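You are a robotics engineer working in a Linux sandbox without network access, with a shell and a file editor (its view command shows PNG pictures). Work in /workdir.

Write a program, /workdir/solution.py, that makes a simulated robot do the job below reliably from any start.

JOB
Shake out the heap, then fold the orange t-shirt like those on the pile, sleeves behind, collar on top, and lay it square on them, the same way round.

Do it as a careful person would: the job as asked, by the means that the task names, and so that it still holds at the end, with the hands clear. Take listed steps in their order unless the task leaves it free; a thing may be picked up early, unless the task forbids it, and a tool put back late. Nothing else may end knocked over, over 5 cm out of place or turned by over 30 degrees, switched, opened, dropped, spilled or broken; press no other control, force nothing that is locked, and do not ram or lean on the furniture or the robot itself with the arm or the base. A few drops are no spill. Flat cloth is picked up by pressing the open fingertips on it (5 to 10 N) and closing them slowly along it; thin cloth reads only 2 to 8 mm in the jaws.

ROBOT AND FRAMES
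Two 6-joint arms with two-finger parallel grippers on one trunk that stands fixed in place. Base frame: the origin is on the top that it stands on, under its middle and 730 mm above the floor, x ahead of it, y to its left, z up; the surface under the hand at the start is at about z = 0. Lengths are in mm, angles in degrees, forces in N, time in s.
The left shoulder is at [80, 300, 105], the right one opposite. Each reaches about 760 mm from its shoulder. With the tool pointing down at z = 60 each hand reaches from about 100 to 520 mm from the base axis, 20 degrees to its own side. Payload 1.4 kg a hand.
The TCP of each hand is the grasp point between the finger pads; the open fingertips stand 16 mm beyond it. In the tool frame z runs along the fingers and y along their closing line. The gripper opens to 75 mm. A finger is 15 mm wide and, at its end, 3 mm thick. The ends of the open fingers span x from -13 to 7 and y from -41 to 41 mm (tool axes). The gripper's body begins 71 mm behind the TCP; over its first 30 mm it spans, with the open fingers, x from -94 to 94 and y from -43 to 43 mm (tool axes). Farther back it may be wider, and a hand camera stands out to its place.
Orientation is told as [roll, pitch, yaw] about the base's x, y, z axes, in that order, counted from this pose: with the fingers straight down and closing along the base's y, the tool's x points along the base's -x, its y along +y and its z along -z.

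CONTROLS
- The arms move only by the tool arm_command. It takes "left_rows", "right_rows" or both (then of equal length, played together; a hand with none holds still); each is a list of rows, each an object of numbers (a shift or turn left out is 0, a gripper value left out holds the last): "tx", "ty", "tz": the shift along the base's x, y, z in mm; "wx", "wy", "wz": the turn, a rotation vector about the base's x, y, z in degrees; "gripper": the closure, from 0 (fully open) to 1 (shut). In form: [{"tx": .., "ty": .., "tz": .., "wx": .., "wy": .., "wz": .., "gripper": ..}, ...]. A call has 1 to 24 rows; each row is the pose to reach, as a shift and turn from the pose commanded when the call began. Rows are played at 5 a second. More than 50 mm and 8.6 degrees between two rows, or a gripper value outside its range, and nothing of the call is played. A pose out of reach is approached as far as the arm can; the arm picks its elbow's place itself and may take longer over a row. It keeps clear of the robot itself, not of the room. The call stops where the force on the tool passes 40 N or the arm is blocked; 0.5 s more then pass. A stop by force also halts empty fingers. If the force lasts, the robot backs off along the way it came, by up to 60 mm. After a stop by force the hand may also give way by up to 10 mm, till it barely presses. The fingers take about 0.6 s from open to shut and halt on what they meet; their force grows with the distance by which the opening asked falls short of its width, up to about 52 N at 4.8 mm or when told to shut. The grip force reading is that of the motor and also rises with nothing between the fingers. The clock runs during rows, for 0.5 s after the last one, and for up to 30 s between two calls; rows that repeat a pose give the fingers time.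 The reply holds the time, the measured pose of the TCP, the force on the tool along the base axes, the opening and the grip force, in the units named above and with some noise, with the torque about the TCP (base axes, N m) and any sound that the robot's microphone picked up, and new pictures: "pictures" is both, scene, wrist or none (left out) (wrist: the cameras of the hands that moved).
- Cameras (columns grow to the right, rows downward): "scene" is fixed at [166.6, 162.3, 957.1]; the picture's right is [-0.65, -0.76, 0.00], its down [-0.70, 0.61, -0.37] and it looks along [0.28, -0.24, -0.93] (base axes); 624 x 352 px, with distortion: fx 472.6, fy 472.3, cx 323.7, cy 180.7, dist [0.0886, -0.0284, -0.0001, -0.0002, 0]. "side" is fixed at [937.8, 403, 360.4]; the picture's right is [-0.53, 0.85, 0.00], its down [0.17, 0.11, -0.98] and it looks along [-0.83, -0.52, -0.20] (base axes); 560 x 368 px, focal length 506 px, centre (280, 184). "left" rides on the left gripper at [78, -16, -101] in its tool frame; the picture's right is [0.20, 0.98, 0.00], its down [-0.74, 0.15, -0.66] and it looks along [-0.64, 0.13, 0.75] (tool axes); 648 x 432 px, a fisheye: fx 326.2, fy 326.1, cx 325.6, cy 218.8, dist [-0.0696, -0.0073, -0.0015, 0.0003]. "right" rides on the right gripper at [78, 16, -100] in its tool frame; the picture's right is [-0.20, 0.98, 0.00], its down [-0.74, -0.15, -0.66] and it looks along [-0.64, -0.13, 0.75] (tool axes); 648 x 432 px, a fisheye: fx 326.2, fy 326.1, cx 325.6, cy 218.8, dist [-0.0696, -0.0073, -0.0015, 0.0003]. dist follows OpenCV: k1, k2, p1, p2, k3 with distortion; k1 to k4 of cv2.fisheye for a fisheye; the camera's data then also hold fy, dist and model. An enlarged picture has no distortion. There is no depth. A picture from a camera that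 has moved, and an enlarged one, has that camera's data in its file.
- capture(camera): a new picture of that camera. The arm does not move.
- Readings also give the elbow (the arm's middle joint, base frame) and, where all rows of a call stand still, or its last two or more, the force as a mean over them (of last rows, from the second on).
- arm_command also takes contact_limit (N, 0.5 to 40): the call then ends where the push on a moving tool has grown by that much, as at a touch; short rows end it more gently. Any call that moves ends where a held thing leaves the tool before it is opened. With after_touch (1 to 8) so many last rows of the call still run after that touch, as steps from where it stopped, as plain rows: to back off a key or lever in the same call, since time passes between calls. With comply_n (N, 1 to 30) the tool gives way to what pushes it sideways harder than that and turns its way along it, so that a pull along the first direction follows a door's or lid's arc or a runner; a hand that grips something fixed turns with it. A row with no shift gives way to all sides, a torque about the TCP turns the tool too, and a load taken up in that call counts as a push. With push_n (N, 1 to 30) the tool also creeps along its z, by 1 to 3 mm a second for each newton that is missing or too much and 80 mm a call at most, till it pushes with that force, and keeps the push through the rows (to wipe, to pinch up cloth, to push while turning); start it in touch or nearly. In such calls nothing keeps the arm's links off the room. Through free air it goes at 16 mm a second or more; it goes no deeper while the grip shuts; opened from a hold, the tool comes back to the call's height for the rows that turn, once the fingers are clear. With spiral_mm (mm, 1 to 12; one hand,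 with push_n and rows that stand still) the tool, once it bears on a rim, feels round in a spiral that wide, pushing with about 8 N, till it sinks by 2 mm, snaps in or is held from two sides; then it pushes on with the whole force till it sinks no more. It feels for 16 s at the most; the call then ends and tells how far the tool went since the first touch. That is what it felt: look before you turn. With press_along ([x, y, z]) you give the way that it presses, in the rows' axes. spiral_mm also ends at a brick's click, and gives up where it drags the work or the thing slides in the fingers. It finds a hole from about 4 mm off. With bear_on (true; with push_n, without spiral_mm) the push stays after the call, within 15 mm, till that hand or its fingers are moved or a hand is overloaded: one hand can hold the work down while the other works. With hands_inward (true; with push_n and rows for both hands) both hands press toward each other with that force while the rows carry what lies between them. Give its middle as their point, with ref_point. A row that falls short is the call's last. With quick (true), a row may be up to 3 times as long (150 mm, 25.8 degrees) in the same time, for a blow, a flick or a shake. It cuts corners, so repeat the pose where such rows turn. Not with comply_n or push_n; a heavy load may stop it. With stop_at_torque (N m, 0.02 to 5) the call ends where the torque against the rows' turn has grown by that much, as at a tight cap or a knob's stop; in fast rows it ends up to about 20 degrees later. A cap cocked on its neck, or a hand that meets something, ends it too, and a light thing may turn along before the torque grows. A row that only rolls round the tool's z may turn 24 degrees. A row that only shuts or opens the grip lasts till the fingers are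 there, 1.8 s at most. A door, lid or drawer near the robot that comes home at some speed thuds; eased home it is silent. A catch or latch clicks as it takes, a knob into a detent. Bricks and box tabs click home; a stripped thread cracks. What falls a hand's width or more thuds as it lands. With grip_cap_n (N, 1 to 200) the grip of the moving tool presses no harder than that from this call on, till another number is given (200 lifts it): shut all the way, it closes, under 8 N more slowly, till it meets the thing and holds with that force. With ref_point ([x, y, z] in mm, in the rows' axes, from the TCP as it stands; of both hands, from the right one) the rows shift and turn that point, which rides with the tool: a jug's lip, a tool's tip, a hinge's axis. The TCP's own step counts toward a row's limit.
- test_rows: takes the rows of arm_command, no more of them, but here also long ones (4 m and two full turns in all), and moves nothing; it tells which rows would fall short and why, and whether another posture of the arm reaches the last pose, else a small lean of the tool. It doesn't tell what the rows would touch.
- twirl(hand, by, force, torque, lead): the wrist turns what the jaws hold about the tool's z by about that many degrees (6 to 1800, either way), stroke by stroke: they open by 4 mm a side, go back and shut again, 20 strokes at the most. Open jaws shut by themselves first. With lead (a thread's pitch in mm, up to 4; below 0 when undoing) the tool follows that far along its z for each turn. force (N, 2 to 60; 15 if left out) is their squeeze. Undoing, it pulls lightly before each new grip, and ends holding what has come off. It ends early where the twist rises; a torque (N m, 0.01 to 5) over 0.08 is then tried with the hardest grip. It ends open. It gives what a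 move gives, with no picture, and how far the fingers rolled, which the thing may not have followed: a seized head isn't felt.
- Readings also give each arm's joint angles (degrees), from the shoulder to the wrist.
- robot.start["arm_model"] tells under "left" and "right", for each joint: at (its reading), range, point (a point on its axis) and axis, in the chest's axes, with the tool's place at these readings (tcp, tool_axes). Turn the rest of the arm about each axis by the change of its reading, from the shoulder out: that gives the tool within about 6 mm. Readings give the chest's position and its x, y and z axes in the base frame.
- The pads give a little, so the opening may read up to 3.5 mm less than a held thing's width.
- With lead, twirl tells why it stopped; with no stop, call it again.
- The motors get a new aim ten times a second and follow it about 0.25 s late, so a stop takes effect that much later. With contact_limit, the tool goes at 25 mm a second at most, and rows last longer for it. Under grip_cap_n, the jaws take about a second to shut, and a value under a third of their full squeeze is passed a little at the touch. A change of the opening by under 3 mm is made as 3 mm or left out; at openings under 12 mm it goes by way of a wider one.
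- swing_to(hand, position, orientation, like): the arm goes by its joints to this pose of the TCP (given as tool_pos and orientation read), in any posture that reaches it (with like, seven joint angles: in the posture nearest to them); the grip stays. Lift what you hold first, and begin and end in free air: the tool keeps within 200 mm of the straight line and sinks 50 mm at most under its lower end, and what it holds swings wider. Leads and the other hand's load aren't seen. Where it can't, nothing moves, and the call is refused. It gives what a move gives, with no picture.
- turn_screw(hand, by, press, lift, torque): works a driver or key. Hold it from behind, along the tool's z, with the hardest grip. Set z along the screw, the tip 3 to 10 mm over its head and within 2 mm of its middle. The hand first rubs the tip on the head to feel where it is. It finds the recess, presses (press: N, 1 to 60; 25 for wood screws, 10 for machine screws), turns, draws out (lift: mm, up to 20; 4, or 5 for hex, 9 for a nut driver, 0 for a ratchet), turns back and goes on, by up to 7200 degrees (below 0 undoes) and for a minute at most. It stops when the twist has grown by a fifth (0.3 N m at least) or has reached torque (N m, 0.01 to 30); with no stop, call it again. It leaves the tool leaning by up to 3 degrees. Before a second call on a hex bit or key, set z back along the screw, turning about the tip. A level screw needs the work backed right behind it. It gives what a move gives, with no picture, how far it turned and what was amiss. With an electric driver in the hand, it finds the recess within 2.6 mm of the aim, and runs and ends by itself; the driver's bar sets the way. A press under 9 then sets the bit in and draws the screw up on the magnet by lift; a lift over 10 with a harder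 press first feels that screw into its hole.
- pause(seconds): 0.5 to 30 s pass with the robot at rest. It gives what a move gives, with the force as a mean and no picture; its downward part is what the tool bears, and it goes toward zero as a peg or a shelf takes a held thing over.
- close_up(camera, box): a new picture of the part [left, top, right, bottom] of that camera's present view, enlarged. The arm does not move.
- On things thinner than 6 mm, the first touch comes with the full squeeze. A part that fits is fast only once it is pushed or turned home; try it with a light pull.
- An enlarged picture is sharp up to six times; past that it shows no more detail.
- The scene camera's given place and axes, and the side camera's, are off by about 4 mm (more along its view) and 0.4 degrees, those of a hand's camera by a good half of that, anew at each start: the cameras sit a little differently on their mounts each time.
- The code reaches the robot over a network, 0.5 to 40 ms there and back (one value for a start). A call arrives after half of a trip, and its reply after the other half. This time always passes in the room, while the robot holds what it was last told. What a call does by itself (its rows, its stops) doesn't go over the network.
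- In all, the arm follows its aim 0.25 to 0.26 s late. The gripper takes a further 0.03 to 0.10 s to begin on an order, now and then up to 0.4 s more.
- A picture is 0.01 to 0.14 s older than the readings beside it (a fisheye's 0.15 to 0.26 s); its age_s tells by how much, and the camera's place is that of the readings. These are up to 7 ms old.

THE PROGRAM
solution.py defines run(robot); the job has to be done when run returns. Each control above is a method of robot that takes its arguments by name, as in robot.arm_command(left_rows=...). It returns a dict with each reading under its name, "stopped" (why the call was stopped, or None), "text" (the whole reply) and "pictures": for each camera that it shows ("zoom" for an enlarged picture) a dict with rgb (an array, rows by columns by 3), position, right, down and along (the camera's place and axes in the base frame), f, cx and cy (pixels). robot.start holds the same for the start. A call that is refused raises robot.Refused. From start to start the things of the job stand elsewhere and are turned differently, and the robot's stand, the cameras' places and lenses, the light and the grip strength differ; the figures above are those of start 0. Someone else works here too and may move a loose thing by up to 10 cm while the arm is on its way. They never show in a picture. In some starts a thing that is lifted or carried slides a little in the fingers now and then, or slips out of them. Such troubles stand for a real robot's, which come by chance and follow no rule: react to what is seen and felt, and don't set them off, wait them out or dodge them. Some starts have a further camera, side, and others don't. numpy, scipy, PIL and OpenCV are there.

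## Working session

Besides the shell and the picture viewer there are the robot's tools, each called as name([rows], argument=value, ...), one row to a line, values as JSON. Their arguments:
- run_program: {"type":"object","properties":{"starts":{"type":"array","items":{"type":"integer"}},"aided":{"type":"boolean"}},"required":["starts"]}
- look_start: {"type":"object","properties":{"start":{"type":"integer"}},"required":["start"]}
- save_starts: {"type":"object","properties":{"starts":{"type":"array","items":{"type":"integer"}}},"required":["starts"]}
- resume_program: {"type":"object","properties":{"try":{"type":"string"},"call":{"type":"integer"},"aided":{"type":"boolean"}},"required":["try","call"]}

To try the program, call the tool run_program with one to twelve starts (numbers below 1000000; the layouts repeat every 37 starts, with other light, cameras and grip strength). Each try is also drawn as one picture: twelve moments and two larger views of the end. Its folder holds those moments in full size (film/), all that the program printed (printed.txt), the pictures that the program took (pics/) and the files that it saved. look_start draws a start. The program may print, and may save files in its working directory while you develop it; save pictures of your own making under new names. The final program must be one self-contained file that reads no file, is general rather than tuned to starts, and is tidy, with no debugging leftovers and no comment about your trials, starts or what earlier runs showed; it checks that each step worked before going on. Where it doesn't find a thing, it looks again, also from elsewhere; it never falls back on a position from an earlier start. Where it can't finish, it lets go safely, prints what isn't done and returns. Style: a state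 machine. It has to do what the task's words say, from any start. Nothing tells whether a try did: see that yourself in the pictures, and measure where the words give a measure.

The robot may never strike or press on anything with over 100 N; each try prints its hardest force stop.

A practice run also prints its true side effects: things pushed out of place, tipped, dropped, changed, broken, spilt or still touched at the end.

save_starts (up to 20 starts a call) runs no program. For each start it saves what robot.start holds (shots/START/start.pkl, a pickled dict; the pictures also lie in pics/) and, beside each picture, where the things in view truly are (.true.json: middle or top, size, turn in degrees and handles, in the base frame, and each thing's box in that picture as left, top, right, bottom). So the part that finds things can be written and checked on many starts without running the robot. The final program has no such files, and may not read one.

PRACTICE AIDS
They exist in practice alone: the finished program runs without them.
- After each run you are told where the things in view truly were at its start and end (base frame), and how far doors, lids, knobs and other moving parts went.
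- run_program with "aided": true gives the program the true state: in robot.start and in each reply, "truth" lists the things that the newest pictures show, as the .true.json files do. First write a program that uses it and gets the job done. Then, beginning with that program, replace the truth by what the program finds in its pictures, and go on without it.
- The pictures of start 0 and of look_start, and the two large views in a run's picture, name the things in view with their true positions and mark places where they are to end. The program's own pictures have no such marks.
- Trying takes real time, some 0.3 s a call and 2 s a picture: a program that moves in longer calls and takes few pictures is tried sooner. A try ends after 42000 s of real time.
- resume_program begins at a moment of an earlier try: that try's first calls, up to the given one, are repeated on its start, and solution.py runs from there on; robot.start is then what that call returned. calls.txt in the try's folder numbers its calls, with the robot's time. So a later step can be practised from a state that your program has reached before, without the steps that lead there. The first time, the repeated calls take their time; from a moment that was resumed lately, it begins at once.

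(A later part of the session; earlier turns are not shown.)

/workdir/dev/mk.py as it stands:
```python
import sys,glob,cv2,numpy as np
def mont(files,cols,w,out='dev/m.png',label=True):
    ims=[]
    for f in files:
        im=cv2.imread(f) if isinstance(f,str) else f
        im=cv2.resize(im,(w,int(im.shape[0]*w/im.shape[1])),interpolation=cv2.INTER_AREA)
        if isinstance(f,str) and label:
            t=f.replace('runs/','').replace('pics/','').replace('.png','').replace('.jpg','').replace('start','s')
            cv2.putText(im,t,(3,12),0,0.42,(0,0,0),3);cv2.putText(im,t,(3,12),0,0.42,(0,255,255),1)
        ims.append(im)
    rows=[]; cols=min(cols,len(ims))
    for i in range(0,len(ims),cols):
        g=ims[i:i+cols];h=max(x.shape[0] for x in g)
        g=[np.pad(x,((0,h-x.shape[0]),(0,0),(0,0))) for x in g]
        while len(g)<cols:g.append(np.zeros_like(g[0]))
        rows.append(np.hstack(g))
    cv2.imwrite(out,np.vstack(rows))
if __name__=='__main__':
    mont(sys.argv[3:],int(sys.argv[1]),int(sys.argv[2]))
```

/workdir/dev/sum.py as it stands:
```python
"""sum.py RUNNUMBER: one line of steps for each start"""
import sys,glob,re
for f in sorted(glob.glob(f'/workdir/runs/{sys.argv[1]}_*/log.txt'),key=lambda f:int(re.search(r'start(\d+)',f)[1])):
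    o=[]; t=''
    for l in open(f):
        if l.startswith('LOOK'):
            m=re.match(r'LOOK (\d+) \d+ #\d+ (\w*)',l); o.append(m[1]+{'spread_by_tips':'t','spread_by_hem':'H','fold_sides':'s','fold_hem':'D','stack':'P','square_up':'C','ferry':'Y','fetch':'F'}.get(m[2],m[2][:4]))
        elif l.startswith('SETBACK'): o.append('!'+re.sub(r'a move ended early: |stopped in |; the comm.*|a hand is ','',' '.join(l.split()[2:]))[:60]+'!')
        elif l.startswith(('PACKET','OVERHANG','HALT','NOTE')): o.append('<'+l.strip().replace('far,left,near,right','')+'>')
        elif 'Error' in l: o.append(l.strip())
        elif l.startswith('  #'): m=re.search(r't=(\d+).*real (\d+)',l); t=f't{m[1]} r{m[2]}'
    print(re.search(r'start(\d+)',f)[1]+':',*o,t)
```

```bash
cd /workdir; python3 dev/sum.py 037; python3 dev/sum.py 038; python3 dev/mk.py 5 380 runs/038_start6/v00.jpg runs/038_start6/p*.jpg runs/038_start6/v01.jpg
```

```text
1: 0t 1t 2t 3H 4s 5s 6s 7s 8D <PACKET [373, -239] 20.8 [214, 187] fill 0.91> 9P <OVERHANG  [5, 0, 18, 18] b [4, 3, 8, 4] skew 7 fill 0.83 collar -29 4.3 flaw 1.15 True 92.0> 10C <OVERHANG  [-1, 1, 16, 3] b [2, 3, 7, 1] skew 4 fill 0.88 collar -9 2.3 flaw 0.65 True 94.0> 11C t424 r2473
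2: 0t 1t 2t 3H 4H 5H 6t 7H 8s 9s 10s 11s 12D <PACKET [369, -243] 9.3 [210, 171] fill 0.92> 13P <OVERHANG  [4, 10, 18, 10] b [5, 4, 10, 3] skew 4 fill 0.82 collar -19 3.0 flaw 0.92 True 95.0> 14C <OVERHANG  [-1, 7, 18, 10] b [3, 4, 8, 5] skew 3 fill 0.83 collar -17 3.2 flaw 0.86 True 94.0> 15C <OVERHANG  [7, 14, 7, 4] b [1, 2, 11, 2] skew 1 fill 0.83 collar -16 2.3 flaw 0.86 True 94.0> 16C <OVERHANG  [-3, 17, 14, 10] b [3, 3, 9, 5] skew 0 fill 0.81 collar -17 3.3 flaw 1.06 True 92.0> 17C <OVERHANG  [0, 22, 14, 4] b [3, 6, 9, 2] skew 0 fill 0.82 collar -16 2.7 flaw 1.07 True 89.0> 18C <OVERHANG  [-4, 21, 15, 4] b [3, 7, 10, 3] skew -0 fill 0.83 collar -12 2.5 flaw 1.01 True 90.0> <HALT checked> 19C t637 r3777
3: 0t 1t 2t 3t 4t 5H 6H 7H 8H 9t 10H 11H 12H 13H 14t 15H 16s 17s 18s 19s 20D <PACKET [399, -272] 27.9 [219, 201] fill 0.85> 21P <OVERHANG  [17, 40, -2, -9] b [11, 10, 13, 6] skew 1 fill 0.77 collar -19 1.6 flaw 1.59 True 95.0> 22C <OVERHANG  [13, 32, 18, 14] b [6, 8, 10, 5] skew 1 fill 0.80 collar -32 4.7 flaw 1.84 False 100.0> <HALT checked> 23C t819 r4986
5: 0t 1t 2t 3H 4s 5s 6s 7s 8D !empty! 9D !row 5 (right hand): the force on the tool passed its limit a! 10D <PACKET [401, -224] 22.8 [195, 192] fill 0.92> 11P <OVERHANG  [4, 5, 5, 20] b [5, 9, 12, 4] skew 7 fill 0.79 collar -15 2.5 flaw 1.04 True 95.0> 12C !empty! <OVERHANG  [0, 6, 7, 9] b [5, 11, 10, 1] skew 6 fill 0.79 collar -16 3.4 flaw 1.07 True 100.0> 13C <OVERHANG  [-9, 10, 6, 6] b [6, 6, 10, 2] skew 2 fill 0.84 collar 14 3.2 flaw 0.80 True 106.0> 14C t491 r2867
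8: 0t 1t 2t 3H 4H 5H 6s 7s 8s 9s 10D <PACKET [355, -283] 7.1 [206, 183] fill 0.93> 11P <OVERHANG  [2, 12, 18, 22] b [3, 6, 6, 6] skew 4 fill 0.80 collar -11 2.8 flaw 1.37 True 90.0> 12C <OVERHANG  [8, 13, 15, 17] b [2, 2, 8, 5] skew 2 fill 0.81 collar -2 2.5 flaw 1.20 True 91.0> 13C <OVERHANG  [3, 13, 16, 16] b [3, 2, 5, 5] skew 1 fill 0.83 collar -1 2.5 flaw 1.17 True 89.0> 14C <OVERHANG  [8, 21, 8, 13] b [3, 5, 6, 4] skew 1 fill 0.83 collar 5 3.5 flaw 1.35 True 93.0> 15C <OVERHANG  [-4, 19, 19, 20] b [2, 7, 10, 8] skew 0 fill 0.80 collar 10 2.3 flaw 1.55 True 97.0> 16C <OVERHANG  [12, 24, 11, 10] b [2, 4, 11, 4] skew -0 fill 0.81 collar 16 2.9 flaw 1.37 True 98.0> 17C !empty! <OVERHANG  [-4, 20, 22, 21] b [2, 5, 7, 8] skew -1 fill 0.81 collar 15 3.0 flaw 1.66 True 104.0> 18C <OVERHANG  [-2, 25, 19, 13] b [2, 5, 11, 5] skew -3 fill 0.81 collar 14 1.7 flaw 1.50 True 109.0> 19shak 20t !out of reach! !out of reach! 21t 22t 23t 24t 25H 26H 27H 28s 29s 30s 31s 32D <PACKET [366, -250] 18.0 [211, 178] fill 0.92> 33P <OVERHANG  [2, -3, 17, 19] b [8, 3, 6, 4] skew 7 fill 0.83 collar -24 3.6 flaw 0.96 True 92.0> 34C <OVERHANG  [7, 3, 6, 13] b [3, 2, 11, 4] skew 3 fill 0.83 collar -26 2.3 flaw 1.03 True 89.0> <HALT checked> 35C t1086 r5444
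9: 0t 1t 2H 3s 4s 5s 6s 7D <PACKET [318, -83] -24.3 [205, 174] fill 0.92> 8P <OVERHANG  [8, 11, 21, 11] b [4, 11, 11, 1] skew 3 fill 0.81 collar -6 2.6 flaw 1.19 True 87.0> 9C <OVERHANG  [7, 17, 9, 9] b [3, 9, 9, 3] skew 0 fill 0.81 collar -18 2.5 flaw 1.04 True 84.0> 10shak 11t 12t 13t 14t 15H 16H 17t 18H 19s 20s 21s 22s 23D <PACKET [305, -83] -25.7 [217, 180] fill 0.91> 24P <OVERHANG  [-2, 22, 22, 4] b [7, 2, 9, 4] skew -3 fill 0.82 collar 12 3.5 flaw 1.04 True 99.0> 25C <OVERHANG  [-4, 20, 22, 6] b [11, 7, 8, 5] skew -1 fill 0.80 collar 11 3.5 flaw 1.04 True 96.0> 26C <OVERHANG  [-2, 10, 24, 2] b [2, 2, 6, 3] skew -0 fill 0.87 collar -6 3.5 flaw 0.97 True 94.0> 27C <OVERHANG  [8, 6, 20, 6] b [4, 1, 11, 6] skew 1 fill 0.86 collar -5 4.6 flaw 1.12 True 92.0> <HALT checked> 28C t951 r5280
10: 0t 1H 2s 3s 4s 5s 6D <PACKET [406, -319] 21.7 [212, 179] fill 0.91> 7P <OVERHANG  [-9, 7, 23, 14] b [6, 7, 11, 3] skew 5 fill 0.80 collar 12 4.2 flaw 1.00 True 94.0> 8C <OVERHANG  [-2, 22, 14, 6] b [2, 5, 3, 3] skew 4 fill 0.83 collar 9 4.8 flaw 1.12 True 97.0> 9C !out of reach! <OVERHANG  [1, 20, 7, 13] b [2, 8, 8, 7] skew 1 fill 0.80 collar 9 5.1 flaw 1.31 True 94.0> 10C <OVERHANG  [2, 23, 7, 15] b [2, 8, 12, 6] skew -2 fill 0.78 collar 14 4.5 flaw 1.55 True 95.0> 11C <OVERHANG  [-8, 18, 6, 22] b [3, 10, 6, 5] skew -1 fill 0.81 collar 18 3.2 flaw 1.61 True 97.0> 12C <OVERHANG  [9, 17, 6, 20] b [1, 7, 9, 4] skew -0 fill 0.81 collar 13 3.5 flaw 1.49 True 94.0> 13C <OVERHANG  [-3, 15, 10, 23] b [2, 9, 7, 3] skew -0 fill 0.84 collar 16 2.1 flaw 1.52 True 98.0> 14C <OVERHANG  [11, 15, 13, 22] b [3, 6, 11, 3] skew 2 fill 0.82 collar 8 4.1 flaw 1.47 True 94.0> 15shak 16t 17t 18t 19t 20H 21H 22H 23s 24s 25s 26s 27D <PACKET [385, -310] 27.0 [217, 175] fill 0.92> 28P <OVERHANG  [-15, 32, 19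, 36] b [7, 7, 4, 9] skew -0 fill 0.79 collar 32 3.8 flaw 2.72 False 89.0> <HALT checked> 29C t928 r5127
15: 0t 1H 2s 3s 4s 5s 6t 7t 8t 9t 10H 11H 12H 13H 14s 15s 16s 17s 18t 19t 20H 21H 22s !empty! 23s 24s 25s 26s 27t 28t 29t 30H 31H 32t 33H 34s 35s 36s 37s <HALT time> t1205 r5852
17: 0t 1t 2H 3s 4s 5s 6s 7D <PACKET [384, -162] 23.9 [213, 187] fill 0.90> 8P <PACKET [537, -98] 202.4 [263, 199] fill 0.81> 9t 10t 11t 12t 13t 14t 15t 16H 17H 18H 19t 20H 21s 22s 23s 24s 25D <PACKET [336, -161] 21.8 [198, 189] fill 0.92> 26P <PACKET [490, -103] 196.0 [229, 182] fill 0.90> 27Y <OVERHANG  [13, -9, 1, 7] b [5, 13, 5, 19] skew 2 fill 0.69 collar -33 8.4 flaw 1.55 True 108.0> 28C <OVERHANG  [11, -3, 8, -23] b [7, 6, 10, 6] skew 5 fill 0.83 collar -12 5.2 flaw 1.06 True 109.0> 29C <OVERHANG  [14, -12, 0, -3] b [3, 7, 11, 13] skew -2 fill 0.82 collar -9 5.7 flaw 0.88 True 106.0> 30C <HALT time> t1091 r5819
22: 0t 1t 2t 3H 4H 5s 6s 7s 8s 9D <PACKET [371, -283] 19.4 [198, 181] fill 0.91> 10P <OVERHANG  [11, 32, -21, 5] b [2, 6, 10, 7] skew 1 fill 0.77 collar -12 3.8 flaw 1.49 True 99.0> 11C <OVERHANG  [-4, 31, 20, 17] b [4, 5, 9, 4] skew 2 fill 0.79 collar -23 3.3 flaw 1.92 False 95.0> 12shak 13t 14t 15t 16t 17H 18H 19H 20H !out of reach! !out of reach! !out of reach! 21H !out of reach! !out of reach! !out of reach! 22H 23s 24s 25s 26s 27D <PACKET [351, -282] 15.7 [207, 177] fill 0.89> 28P <OVERHANG  [-4, 24, 3, 14] b [2, 6, 11, 5] skew 6 fill 0.77 collar -44 2.9 flaw 1.76 True 101.0> 29C <OVERHANG  [-13, 29, 12, 13] b [10, 5, 4, 5] skew 5 fill 0.74 collar -49 3.2 flaw 1.96 True 95.0> 30C <OVERHANG  [21, 38, -17, 14] b [3, 19, 10, 3] skew 10 fill 0.74 collar -50 2.8 flaw 2.08 False 91.0> <HALT checked> 31C t1011 r5366
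23: 0t !the arms find no free way! !the arms find no free way! 1t 2t 3H 4s !empty! 5s 6s 7s 8s 9t 10t 11t 12H 13s !empty! 14s 15s 16s 17s 18D !empty! 19D <PACKET [365, -260] 18.1 [208, 177] fill 0.91> 20P <OVERHANG  [4, 15, 15, 9] b [9, 3, 10, 5] skew 6 fill 0.80 collar -34 3.0 flaw 1.34 True 96.0> 21C <OVERHANG  [-9, 17, 17, 8] b [1, 5, 9, 4] skew 3 fill 0.84 collar -20 3.1 flaw 1.00 True 100.0> 22C <OVERHANG  [-1, 24, 9, -2] b [1, 9, 10, 1] skew 0 fill 0.85 collar -23 3.3 flaw 0.95 True 91.0> <HALT checked> 23C t734 r3831
30: 0t 1t 2H 3s 4s 5s 6s 7D <PACKET [342, 102] -33.4 [200, 195] fill 0.92> 8P <PACKET [465, 14] 148.0 [215, 189] fill 0.93> 9Y <OVERHANG  [7, 2, -14, 11] b [2, 13, 9, 5] skew 7 fill 0.78 collar -6 3.4 flaw 1.12 True 97.0> 10C !the arms find no free way! <OVERHANG  [8, 2, -15, 12] b [2, 13, 8, 6] skew 7 fill 0.77 collar -7 3.4 flaw 1.13 True 97.0> 11C <OVERHANG  [1, -14, -3, 15] b [6, 3, 10, 4] skew 1 fill 0.83 collar 5 3.5 flaw 0.85 True 96.0> 12C !the arms find no free way! <OVERHANG  [3, -14, -3, 14] b [7, 4, 10, 3] skew 1 fill 0.83 collar 4 3.5 flaw 0.85 True 96.0> 13C t494 r2833
6: <PACKET [551, -125] 208.0 [215, 193] fill 0.89> 0 <OVERHANG  [0, 23, 4, -5] b [3, 8, 7, 5] skew -4 fill 0.80 collar -20 3.6 flaw 0.98 True 98.0> 1 t430 r246
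```

View /workdir/dev/m.png

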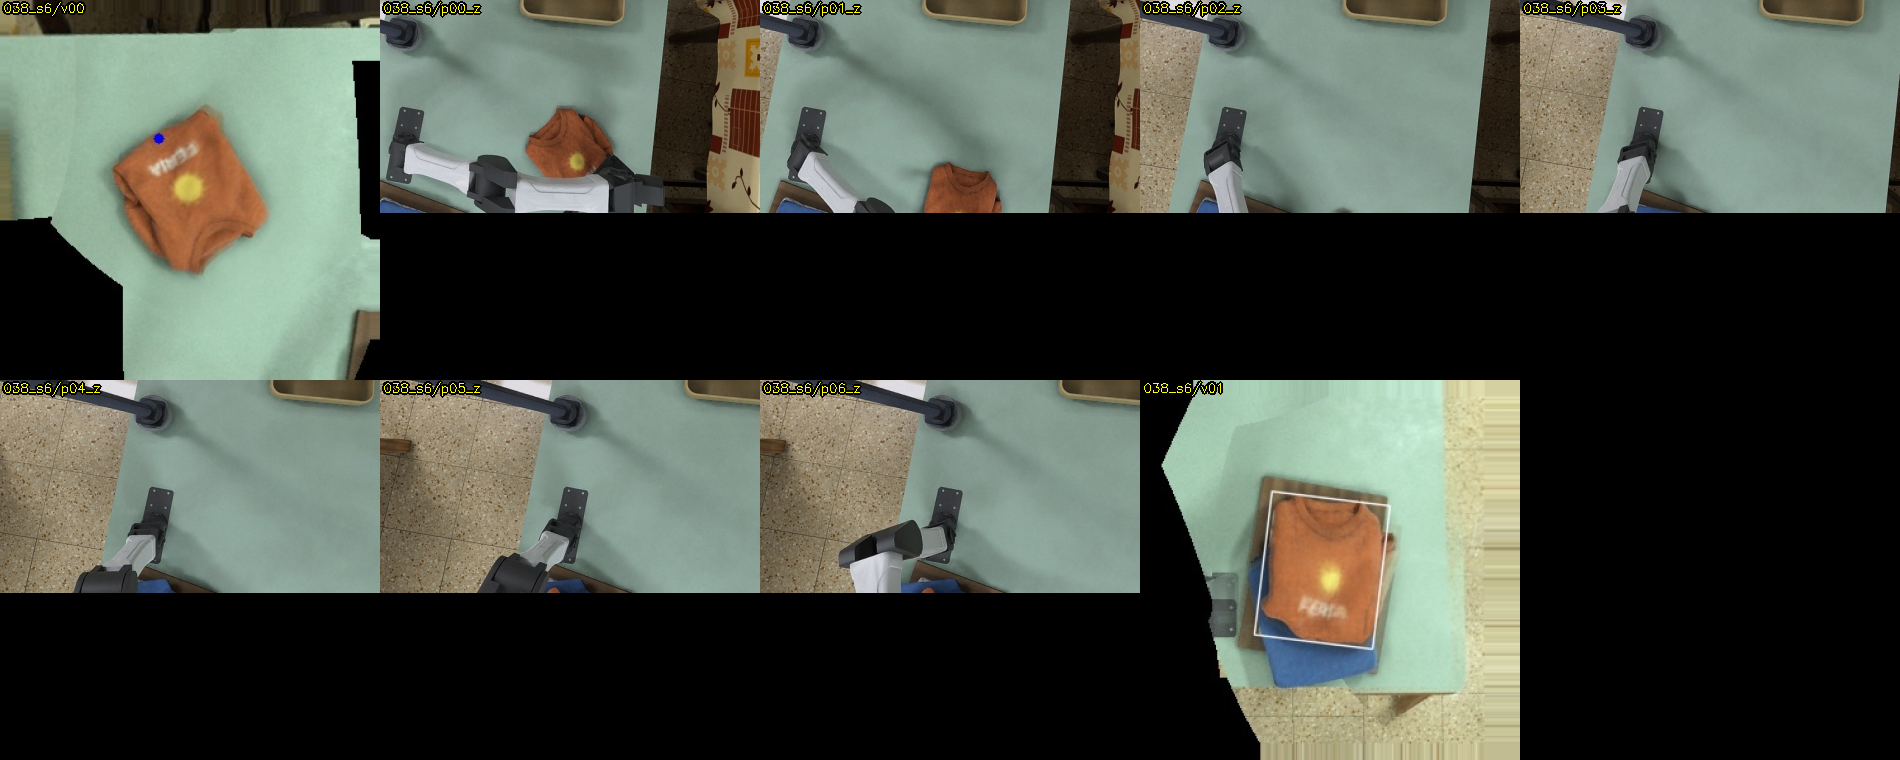

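```bash
cd /workdir && wc -l dev/src/*.py && cat dev/src/a_kin.py dev/src/b_cam.py dev/src/c_rig.py
```

```text
  209 dev/src/a_kin.py
  148 dev/src/b_cam.py
  151 dev/src/c_rig.py
  163 dev/src/d_look.py
  223 dev/src/e_hold.py
  168 dev/src/f_spread.py
  269 dev/src/g_shirt.py
  117 dev/src/h_fold.py
  290 dev/src/j_job.py
 1738 total
"""Shake out a heaped t-shirt, fold it like those on the pile and lay it on them."""
import copy
import itertools
import re
from contextlib import suppress
from dataclasses import dataclass, replace
from enum import Enum

import cv2
import numpy as np
from scipy import ndimage
from scipy.spatial.transform import Rotation

# Lengths are in mm and angles in degrees throughout.

# ---------------------------------------------------------------- geometry

UP = np.array([0.0, 0.0, 1.0])


def norm(v):
    return np.linalg.norm(v, axis=-1)


def unit(v):
    return v / (norm(v)[..., None] + 1e-9)


def heading(deg):
    return np.stack([np.cos(np.radians(deg)), np.sin(np.radians(deg))], -1)


def angle(v):
    return np.degrees(np.arctan2(v[..., 1], v[..., 0]))


def wrap(deg, period=360.0):
    return (deg + period / 2) % period - period / 2


def left_of(v):
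    return np.stack([-v[..., 1], v[..., 0]], -1)


def at_height(xy, z):
    xy = np.asarray(xy, float)[..., :2]
    return np.concatenate([xy, np.broadcast_to(np.asarray(z, float)[..., None], xy[..., :1].shape)], -1)


def turn(axis, deg):
    """Rotation matrices about the x (0), y (1) or z (2) axis."""
    a = np.radians(deg)
    i, j = (axis + 1) % 3, (axis + 2) % 3
    m = np.zeros(np.shape(a) + (3, 3))
    m[..., axis, axis] = 1.0
    m[..., i, i] = m[..., j, j] = np.cos(a)
    m[..., j, i], m[..., i, j] = np.sin(a), -np.sin(a)
    return m


@dataclass
class Frame:
    """A place and a bearing on the table. Its own coordinates count along the bearing and to the left of it."""
    origin: np.ndarray
    bearing: float

    def place(self, local):
        return self.origin + np.asarray(local, float) @ turn(2, self.bearing)[:2, :2].T

    def ahead(self, distance):
        return Frame(self.place([distance, 0.0]), self.bearing)

    def turned(self, deg):
        return Frame(self.origin, self.bearing + deg)

    def local(self, xy):
        return (np.asarray(xy)[..., :2] - self.origin) @ turn(2, self.bearing)[:2, :2]


# ---------------------------------------------------------------- arm model

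HANDS = ("left", "right")
OTHER = {"left": "right", "right": "left"}
FINGERS_DOWN = np.diag([-1.0, 1.0, -1.0])
UPPER_ARM, FOREARM, WRIST, ELBOW_SET = 264.0, 252.3, 74.0, 13.77
TOOL = np.array([44.0, 0.0, 166.3])
JOINT_LOW = np.array([-144.0, -60.0, 30.0, -84.0, 12.0, -114.0])
JOINT_HIGH = np.array([168.0, 108.0, 148.0, 85.0, 168.0, 114.0])
STIFFNESS = np.array([80.0, 80.0, 80.0, 35.0, 18.0, 18.0]) * 1000.0  # N mm for each radian
MID_RANGE = np.array([0.0, 25.0, 75.0, 80.0, 90.0, 0.0])
# The arm as balls (x, y, z, radius) on its foot, upper arm, forearm, wrist and gripper.
LINK_BALLS = [np.array(balls, float) for balls in (
    [[0, 74, -66, 36], [0, -74, -66, 36], [0, 0, -32, 52]],
    [[-12, 0, 0, 55], [-4, 0, 42, 46], [0, 0, 100, 38], [0, 0, 155, 40], [0, 0, 210, 40], [0, 0, 264, 48]],
    [[-58, 0, 0, 46], [-46, -37, 29, 54], [-55, 0, 60, 46], [-35, 0, 125, 40], [-15, 0, 195, 46], [0, 0, 252, 49]],
    [[-5, 0, 74, 40], [-74, 0, 76, 34], [-78, 0, 45, 27]],
    [[-44, 0, -125, 36], [-44, 0, -75, 32], [-85, 41, -55, 14], [-85, -41, -55, 14], [0, 44, -53, 12],
     [0, -44, -53, 12], [42, -12, -119, 14], [87, -20, -107, 18], [-4, 24, 4, 14], [-4, -24, 4, 14]])]
BALL_RADII = np.vstack(LINK_BALLS)[:, 3]
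UP_TO_ELBOW, FROM_ELBOW, LONG_LINKS, FROM_WRIST = slice(8), slice(8, None), slice(2, 15), slice(15, None)
WRIST_AND_PALM = slice(14, -2)
MAST_BALLS = at_height(np.full((14, 2), [-12.0, 0.0]), np.arange(20.0, 580.0, 40.0))
MAST_RADII = np.where(MAST_BALLS[:, 2] < 130, 52.0, 32.0)


def link_pitches(q):
    return np.radians(np.cumsum(q[..., 1:4], -1) - [0.0, ELBOW_SET, 0.0])


class Arm:
    """Kinematics of one arm. Joint values are always motor readings; poses are where the tool really is."""

    def __init__(self, hand, errors=None):
        self.side = 1.0 if hand == "left" else -1.0
        self.foot = self.base = np.array([60.0, 300.0 * self.side, 105.0])
        self.offsets, self.sags = np.zeros(6), False
        if errors is not None:
            # The joints' offsets turn the tool everywhere, but hardly shift it in the middle of its range.
            self.errors, middle = errors, self.pose(MID_RANGE)[0]
            self.offsets, shift, self.camera_shift, self.camera_turn = np.split(errors, [6, 9, 12])
            self.base, self.sags = self.foot + shift + middle - self.pose(MID_RANGE)[0], True

    def deviation(self, q):
        """What the joints stand off their readings: fixed offsets and the sag under the links' weight."""
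        d = np.zeros(q.shape) + self.offsets
        if self.sags:
            d[..., 1:4] += np.sin(link_pitches(q)) @ [[0.65, 0.0, 0.0], [0.39, 0.35, 0.0], [0.12, 0.11, 0.3]]
        return d

    def chain(self, q):
        """The place and the axes of the upper arm, the forearm, the wrist and the tool."""
        q = np.asarray(q, float)
        j1, j2, j3, j4, j5, j6 = np.moveaxis(q + self.deviation(q), -1, 0)
        yaw = turn(2, -self.side * j1)
        upper, fore, hand = (yaw @ turn(1, a) for a in (j2, j2 + j3 - ELBOW_SET, j2 + j3 + j4))
        shoulder = self.base + 20.0 * yaw[..., 0]
        elbow = shoulder + UPPER_ARM * upper[..., 2]
        wrist = elbow + FOREARM * fore[..., 2]
        axes = hand @ turn(0, -self.side * (j5 - 90.0)) @ turn(2, -self.side * j6)
        return (shoulder, upper), (elbow, fore), (wrist, hand), (wrist + WRIST * hand[..., 2] + axes @ TOOL, axes)

    def pose(self, q):
        return self.chain(q)[-1]

    def balls(self, q):
        links = (self.foot + np.zeros(np.shape(q)[:-1] + (3,)), np.eye(3)), *self.chain(q)
        return np.concatenate([place[..., None, :] + balls[:, :3] * [1.0, self.side, 1.0] @ np.swapaxes(axes, -1, -2)
                               for (place, axes), balls in zip(links, LINK_BALLS)], -2)

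    def joints(self, p, axes):
        """Readings that put the tool at this pose; NaN where it is out of reach."""
        d = p - axes @ TOOL - self.base
        out = at_height(heading(angle(d)), 0.0)
        x, z = axes[..., 0], axes[..., 2]
        pitch = np.arctan2((z * out).sum(-1), z[..., 2]) % (2 * np.pi)
        r = norm(d[..., :2]) - 20.0 - WRIST * np.sin(pitch)
        h = d[..., 2] - WRIST * np.cos(pitch)
        bend = np.arccos(np.clip((r * r + h * h - UPPER_ARM ** 2 - FOREARM ** 2) / (2 * UPPER_ARM * FOREARM), -1, 1))
        j2 = np.arctan2(r, h) - np.arctan2(FOREARM * np.sin(bend), UPPER_ARM + FOREARM * np.cos(bend))
        j3 = bend + np.radians(ELBOW_SET)
        j5 = np.pi / 2 + self.side * np.arcsin(np.clip(np.cross(out, z)[..., 2], -1, 1))
        unrolled = out * np.cos(pitch)[..., None] - UP * np.sin(pitch)[..., None]
        j6 = -self.side * np.arctan2((np.cross(unrolled, x) * z).sum(-1), (unrolled * x).sum(-1))
        real = np.degrees(np.stack([-self.side * np.radians(angle(d)), j2, j3, pitch - j2 - j3, j5, j6], -1))
        q = real - self.deviation(real - self.offsets)
        return np.where(((q > JOINT_LOW) & (q < JOINT_HIGH)).all(-1, keepdims=True), q, np.nan)

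    def pressing(self, q, newtons):
        """The aim with which the soft joints, held up at q, press the tool down with this force."""
        levers = (self.pose(q + np.degrees(1e-3) * np.eye(6))[0] - self.pose(q)[0])[:, 2] / 1e-3
        return q - np.degrees(newtons * levers / STIFFNESS)

    def bearing(self, p):
        return angle(np.asarray(p)[..., :2] - self.base[:2])


def outreach(q):
    """How far the wrist lies out from the first joint's axis. Close to that axis the arm can't be steered."""
    return 20.0 + np.sin(link_pitches(q)) @ [UPPER_ARM, FOREARM, WRIST]


def own_gap(balls):
    """Least distance of a hand from its own foot and upper arm, and of the arm from the robot's mast."""
    own = ball_gap(balls[..., FROM_WRIST, :], BALL_RADII[FROM_WRIST], balls[..., UP_TO_ELBOW, :], BALL_RADII[UP_TO_ELBOW])
    mast = norm(balls[..., :2] - [-6.0, 0.0]) - BALL_RADII - np.where(balls[..., 2] < 100, 52.0, 30.0)
    return np.minimum(own, mast.min(-1))


def ball_gap(a, a_radii, b, b_radii):
    squares = (a * a).sum(-1)[..., None] + (b * b).sum(-1)[..., None, :] - 2.0 * a @ np.swapaxes(b, -1, -2)
    return (np.sqrt(np.abs(squares)) - (a_radii[:, None] + b_radii)).min((-1, -2))


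def arms_gap(a, b):
    return ball_gap(a, BALL_RADII, b, BALL_RADII)


NOMINAL = {hand: Arm(hand) for hand in HANDS}


def read_pose(reply, hand):
    axes = Rotation.from_euler("xyz", reply[hand + "_orientation"], degrees=True).as_matrix() @ FINGERS_DOWN
    return np.array(reply[hand + "_tool_pos"], float), axes


def read_joints(reply, hand):
    return np.delete(np.array(reply[hand + "_joint angles"], float), 2)


# ---------------------------------------------------------------- hand cameras

class Camera:
    """The fisheye on one hand: its lens, its seat on the tool and the part of the picture that the hand leaves free."""

    def __init__(self, reply, hand):
        picture = reply["pictures"][hand]
        p, axes = read_pose(reply, hand)
        self.seat = axes.T @ (np.asarray(picture["position"]) - p)
        self.axes = Rotation.from_matrix(axes.T @ np.stack([picture[k] for k in ("right", "down", "along")], 1))
        self.focal = np.array([picture["f"], picture["fy"]])
        self.centre = np.array([picture["cx"], picture["cy"]]) - 0.5
        self.lens = np.r_[np.asarray(picture["dist"])[::-1], 1.0]

    def place(self, arm, q):
        p, axes = arm.pose(q)
        seated = Rotation.from_rotvec(arm.camera_turn, degrees=True) * self.axes
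        return p + axes @ (self.seat + arm.camera_shift), axes @ seated.as_matrix()

    def pixels(self, local):
        across = np.hypot(local[..., 0], local[..., 1]) + 1e-6
        theta = np.minimum(np.arctan2(across, local[..., 2]), 1.4)
        scale = theta * np.polyval(self.lens.astype(local.dtype), theta * theta) / across
        return local[..., :2] * scale[..., None] * self.focal.astype(local.dtype) + self.centre.astype(local.dtype)

    def rays(self, pixels):
        flat = (pixels - self.centre) / self.focal
        theta = bent = norm(flat)
        for _ in range(8):
            theta = bent / np.polyval(self.lens, theta * theta)
        return at_height(unit(flat) * np.sin(theta)[..., None], np.cos(theta))

    def margin(self, pixels):
        """How many pixels inside the picture and clear of the shut fingers these lie."""
        u, v = np.abs(pixels[..., 0] - self.centre[0]), pixels[..., 1]
        return np.minimum.reduce([v - 2, 318 - np.hypot(u, v - self.centre[1]), 0.62 * (150 + 1.25 * u - v), 320 - v])


@dataclass
class View:
    """One picture of a hand camera and the joints of both arms when it was taken."""
    hand: str
    rgb: np.ndarray
    joints: dict


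def hidden(origin, points, balls, radii):
    """Whether one of the balls is in the way from origin (..., 3) to each of the points (n, 3)."""
    sights, centres = unit(points - origin[..., None, :]), balls - origin[..., None, :]
    grazing = np.sqrt(np.maximum(norm(centres) ** 2 - radii ** 2, 0.0))
    return (sights @ np.swapaxes(centres, -1, -2) > grazing[..., None, :]).any(-1)


def sighting(rig, hand, joints, points):
    """For a hand's camera: its place, the pixels of these points, and how many pixels clear each one is."""
    camera, arm = rig.cameras[hand], rig.arms[hand]
    origin, axes = camera.place(arm, joints[hand])
    pixels = camera.pixels(((points - origin[..., None, :]) @ axes).astype(np.float32))
    others = np.vstack([rig.arms[OTHER[hand]].balls(joints[OTHER[hand]])[2:], MAST_BALLS])
    blocked = hidden(origin, points, arm.balls(joints[hand])[..., LONG_LINKS, :], BALL_RADII[LONG_LINKS] + 4)
    blocked |= hidden(origin, points, others, np.r_[np.maximum(BALL_RADII[2:] + 4, 28), MAST_RADII])
    return origin, pixels, np.where(blocked, -1.0, camera.margin(pixels))


class Grid:
    """A patch of a level plane as a picture whose columns run along x and whose rows run along y."""

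    def __init__(self, points, border, step):
        points = np.reshape(points, (-1, 2))
        self.low, self.step = points.min(0) - border, step
        ticks = [np.arange(low, high + step / 2, step) for low, high in zip(self.low, points.max(0) + border)]
        self.points = np.stack(np.meshgrid(*ticks), -1)
        self.shape, self.spots = self.points.shape[:2], self.points.reshape(-1, 2)

    def cells(self, xy):
        return (np.asarray(xy)[..., :2] - self.low) / self.step

    def sample(self, image, xy):
        cells = np.clip(np.rint(np.nan_to_num(self.cells(xy))), 0, np.array(self.shape[::-1]) - 1).astype(int)
        return image[cells[..., 1], cells[..., 0]]

    def fill(self, polygon):
        corners = np.rint(8 * self.cells(polygon)).astype(np.int32)
        return cv2.fillPoly(np.zeros(self.shape, np.uint8), [corners], 1, shift=3) > 0

    def outline(self, mask):
        """The border of the largest blob, or None."""
        borders = cv2.findContours(mask.astype(np.uint8), cv2.RETR_EXTERNAL, cv2.CHAIN_APPROX_NONE)[0]
        return max(borders, key=cv2.contourArea)[:, 0] * self.step + self.low if borders else None

    def picture(self, rig, view, z):
        """A view laid on this patch at height z, and its pixels to the mm (zero where it shows nothing)."""
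        points = at_height(self.spots, z)
        origin, pixels, margin = sighting(rig, view.hand, view.joints, points)
        detail = rig.cameras[view.hand].focal[0] * (origin[2] - z) / norm(points - origin) ** 2
        rgb = cv2.remap(view.rgb, pixels.reshape(*self.shape, 2), None, cv2.INTER_LINEAR)
        return rgb.astype(np.float32), np.where(margin > 0, detail, 0.0).reshape(self.shape)


# ---------------------------------------------------------------- self-calibration

# Expected size of: six joint offsets, the shift of the arm's foot, the camera's shift and its turn.
ERROR_SIZES = np.array([0.5, 0.4, 0.5, 2.5, 2.0, 3.0, 1.2, 1.2, 1.2, 1.6, 1.6, 1.6, 0.25, 0.25, 0.25])
# The marks are the ends of the dark plates on which the arms stand, each with the way it points along y.
MARKS = [(np.array([60.0, foot + 75.0 * way]), way) for foot in (300.0, -300.0) for way in (1, -1)]
PLATE_Z = 2.0


def find_marks(rig, view, reach):
    """The marks that show within reach of where they are expected, each with the pixel that shows it."""
    for mark, way in MARKS:
        grid, core = Grid(mark, 48.0 + reach, 1.0), Grid(mark, np.array([48.0, 40.0]), 1.0)
        if sighting(rig, view.hand, view.joints, at_height([mark], PLATE_Z))[2][0] < 5:
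            continue
        across, along = np.moveaxis(core.points - mark, -1, 0)
        pattern = cv2.GaussianBlur(((np.abs(across) > 36) | (way * along > 25)).astype(np.float32), (0, 0), 1.5)
        rgb, detail = grid.picture(rig, view, PLATE_Z)
        used = (way * along > -15).astype(np.float32)
        scores = np.nan_to_num(cv2.matchTemplate(rgb[..., 1], pattern, cv2.TM_CCOEFF_NORMED, mask=used), posinf=0.0)
        _, score, _, corner = cv2.minMaxLoc(scores)
        seen = grid.low + corner + mark - core.low
        if score > 0.8 and grid.sample(detail, seen) > 0.15:
            yield at_height(mark, PLATE_Z), sighting(rig, view.hand, view.joints, at_height([seen], PLATE_Z))[1][0]


def calibrate(rig, hand, views):
    """Fit an arm's errors to where its camera sees the marks; gives the number of sightings that agree."""
    camera, x, agreeing = rig.cameras[hand], np.zeros(len(ERROR_SIZES)), 0
    for reach, tolerances in ((60.0, (30, 15, 8, 5, 3, 3)), (20.0, (3, 2, 2)), (12.0, (2, 2))):
        found = [(v.joints[hand], *pair) for v in views if v.hand == hand for pair in find_marks(rig, v, reach)]
        if not found:
            return 0
        joints, marks, pixels = map(np.array, zip(*found))

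        def misses(scaled):
            origins, axes = camera.place(Arm(hand, scaled * ERROR_SIZES), joints)
            return (camera.pixels(np.einsum("ni,nij->nj", marks - origins, axes)) - pixels).ravel()

        for tolerance in tolerances:
            miss = misses(x)
            slopes = np.stack([(misses(x + 1e-3 * step) - miss) / 1e-3 for step in np.eye(len(x))], 1)
            weighted = slopes.T * np.repeat(1.5 / (1.0 + (norm(miss.reshape(-1, 2)) / tolerance) ** 2), 2)
            x -= np.linalg.solve(weighted @ slopes + np.eye(len(x)), weighted @ miss + x)
        rig.arms[hand] = Arm(hand, x * ERROR_SIZES)
        agreeing = int((norm(misses(x).reshape(-1, 2)) < 2.5).sum())
    return agreeing


# ---------------------------------------------------------------- motion

class Setback(Exception):
    """A step did not go as planned, so that the things have to be looked at anew."""


PARK = np.array([-60.0, -20.0, 75.0, 80.0, 90.0, 0.0])
DRAWN_IN = np.array([-60.0, -35.0, 83.0, 78.0, 90.0, 0.0])
JAWS, HELD_WIDTH = 75.0, 0.9
ROW_NAMES = ("tx", "ty", "tz", "wx", "wy", "wz", "gripper")
# Paces, as the longest step between two rows.
CREEP, GENTLE, CARRYING, STEADY, BRISK, FLICK = 14.0, 26.0, 33.0, 46.0, 90.0, 140.0


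def between(keys, stations):
    """Values at fractional row numbers of a table."""
    keys = np.asarray(keys, float)
    flat = keys.reshape(len(keys), -1)
    columns = [np.interp(stations, np.arange(len(keys)), column) for column in flat.T]
    return np.stack(columns, -1).reshape(np.shape(stations) + keys.shape[1:])


def dense(keys, count):
    """A table with `count` rows on each of its legs."""
    return between(keys, np.arange(count * (len(keys) - 1) + 1) / count)


class Rig:
    """Both arms. Moves are queued as rows of postures and jaw openings, and played by flush."""

    def __init__(self, robot):
        self.robot, self.reply = robot, robot.start
        self.cameras = {hand: Camera(robot.start, hand) for hand in HANDS}
        self.arms = {hand: Arm(hand, np.zeros(len(ERROR_SIZES))) for hand in HANDS}
        self.random = np.random.default_rng(0)
        self.opening = dict.fromkeys(HANDS, JAWS)
        self.queue, self.aim, self.commanded = [], {}, {}
        self.adrift = False     # whether a move has ended early, which leaves the commanded pose in doubt
        self.take_stock()

    def take_stock(self):
        self.queue = []
        self.aim = self.joints()
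        self.commanded = {hand: read_pose(self.reply, hand) for hand in HANDS}

    def joints(self):
        return {hand: read_joints(self.reply, hand) for hand in HANDS}

    def lag(self, hand):
        """How far the tool is held back from its aim."""
        return np.subtract(*self.arms[hand].pose([self.aim[hand], read_joints(self.reply, hand)])[0])

    def width(self, hand):
        return self.reply[hand + "_width"]

    def stay(self, rows=1, openings=None):
        self.opening = {**self.opening, **(openings or {})}
        self.queue += [(self.aim, self.opening)] * rows

    def lead(self, paths, pace, openings=None):
        """Queue rows that take each of these hands through its postures, all in step."""
        keys = {hand: np.vstack([self.aim[hand], path]) for hand, path in paths.items()}
        legs = max(map(len, keys.values())) - 1
        stations = np.linspace(0, legs, 24 * legs + 1)
        effort = np.full(24 * legs, 1e-6)
        for hand, postures in keys.items():
            q = between(postures, stations)
            p, axes = NOMINAL[hand].pose(q)
            turns = Rotation.from_matrix(axes[1:] @ axes[:-1].transpose(0, 2, 1)).magnitude()
            effort = np.maximum.reduce([effort, norm(np.diff(p, axis=0)), 6.0 * np.degrees(turns),
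                                        4.5 * np.abs(np.diff(q, axis=0)).max(1)])
        spent = np.r_[0.0, np.cumsum(effort)]
        for station in np.interp(np.linspace(0, spent[-1], int(np.ceil(spent[-1] / pace)) + 1)[1:], spent, stations):
            self.aim = {**self.aim, **{hand: between(postures, station) for hand, postures in keys.items()}}
            self.stay(1, openings)

    def rows(self, hand, steps):
        """These steps as a table of shifts, turns and closures from the pose commanded last."""
        origin, origin_axes = self.commanded[hand]
        p, axes = NOMINAL[hand].pose([aim[hand] for aim, _ in steps])
        turns = Rotation.from_matrix(axes @ origin_axes.T).as_rotvec(degrees=True)
        return np.c_[p - origin, turns, [1.0 - opening[hand] / JAWS for _, opening in steps]]

    def flush(self):
        while self.queue:
            tables = {hand: self.rows(hand, self.queue[:24]) for hand in HANDS}
            # A call stays short of a half turn, where the rotation vector jumps.
            count = min(np.cumprod(norm(table[:, 3:6]) < 160.0).sum() for table in tables.values())
            rows = {h + "_rows": [dict(zip(ROW_NAMES, row)) for row in tables[h][:count].tolist()] for h in HANDS}
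            try:
                self.reply = self.robot.arm_command(**rows, quick=True)
            except self.robot.Refused as refusal:
                self.queue, self.aim = [], self.joints()
                raise Setback(f"a move was refused: {refusal}") from refusal
            stop = self.reply["stopped"] or ""
            slip = re.search(r"row (\d+) \((left|right) hand\): the held thing left", stop)
            if slip and self.width(slip[2]) >= HELD_WIDTH:
                # Cloth that buckles between the jaws ends a call as if it had slipped out.
                self.commanded = {hand: read_pose(self.reply, hand) for hand in HANDS}
                self.queue = self.queue[max(int(slip[1]) - 1, 1):]
            elif stop or "out of reach" in self.reply["text"]:
                self.reply, self.adrift = self.robot.pause(seconds=0.5), True
                self.take_stock()
                raise Setback(f"a move ended early: {stop or 'out of reach'}")
            else:
                self.commanded = {hand: NOMINAL[hand].pose(self.queue[count - 1][0][hand]) for hand in HANDS}
                self.queue = self.queue[count:]

    def gaps(self, pairs):
        """For pairs of postures: each arm's height, gap to the robot and outreach, and the gap between the arms."""
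        balls = [self.arms[hand].balls(pairs[:, i]) for i, hand in enumerate(HANDS)]
        heights = [(b[:, FROM_ELBOW, 2] - BALL_RADII[FROM_ELBOW]).min(-1) for b in balls]
        return np.stack(heights + [own_gap(b) for b in balls] + [*outreach(pairs).T, arms_gap(*balls)], -1)

    def travel(self, goals, openings=None):
        """Queue a way through free air to these postures."""
        ends = np.array([[self.aim[hand] for hand in HANDS], [goals.get(hand, self.aim[hand]) for hand in HANDS]])
        needed = np.minimum([100.0, 100.0, 15.0, 15.0, 50.0, 50.0, 30.0], self.gaps(ends).min(0) - 3.0)
        # Detours lead through blends of the two ends and the drawn-in posture, with the first joint blended apart.
        blends = self.random.dirichlet([0.3] * 3, (1500, 2, 2, 2))[..., [0, 1, 1, 1, 1, 1], :]
        detours = (blends * np.stack([*ends, [DRAWN_IN] * 2], -1)).sum(-1)
        ways = [ends] + [np.array([ends[0], *detour[:1 + i % 2], ends[1]]) for i, detour in enumerate(detours)]
        for way in sorted(ways, key=lambda w: np.abs(np.diff(w, axis=0)).max((1, 2)).sum() + 10 * len(w)):
            if (self.gaps(between(way, np.linspace(0, len(way) - 1, 20 * len(way)))) > needed).all():
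                for pair in way[1:]:
                    self.lead(dict(zip(HANDS, pair)), BRISK, openings)
                return
        raise Setback("the arms find no free way")

    def park(self):
        """Park both arms. A swing to the very pose that they are in makes the commanded pose certain again."""
        self.travel(dict.fromkeys(HANDS, PARK))
        self.flush()
        for hand in HANDS * self.adrift:
            p, axes = NOMINAL[hand].pose(PARK)
            orientation = Rotation.from_matrix(axes @ FINGERS_DOWN).as_euler("xyz", degrees=True)
            try:
                self.reply = self.robot.swing_to(hand=hand, position=p.tolist(), orientation=orientation.tolist())
            except self.robot.Refused as refusal:
                raise Setback(f"a swing was refused: {refusal}") from refusal
            self.commanded[hand] = p, axes
        self.adrift = False

    def photograph(self, hand, q):
        """A view from this posture, with the other arm parked."""
        self.travel({hand: q, OTHER[hand]: PARK}, dict.fromkeys(HANDS, 0.0))
        self.stay(2)
        self.flush()
        return View(hand, self.robot.capture(camera=hand)["pictures"][hand]["rgb"], self.joints())
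```

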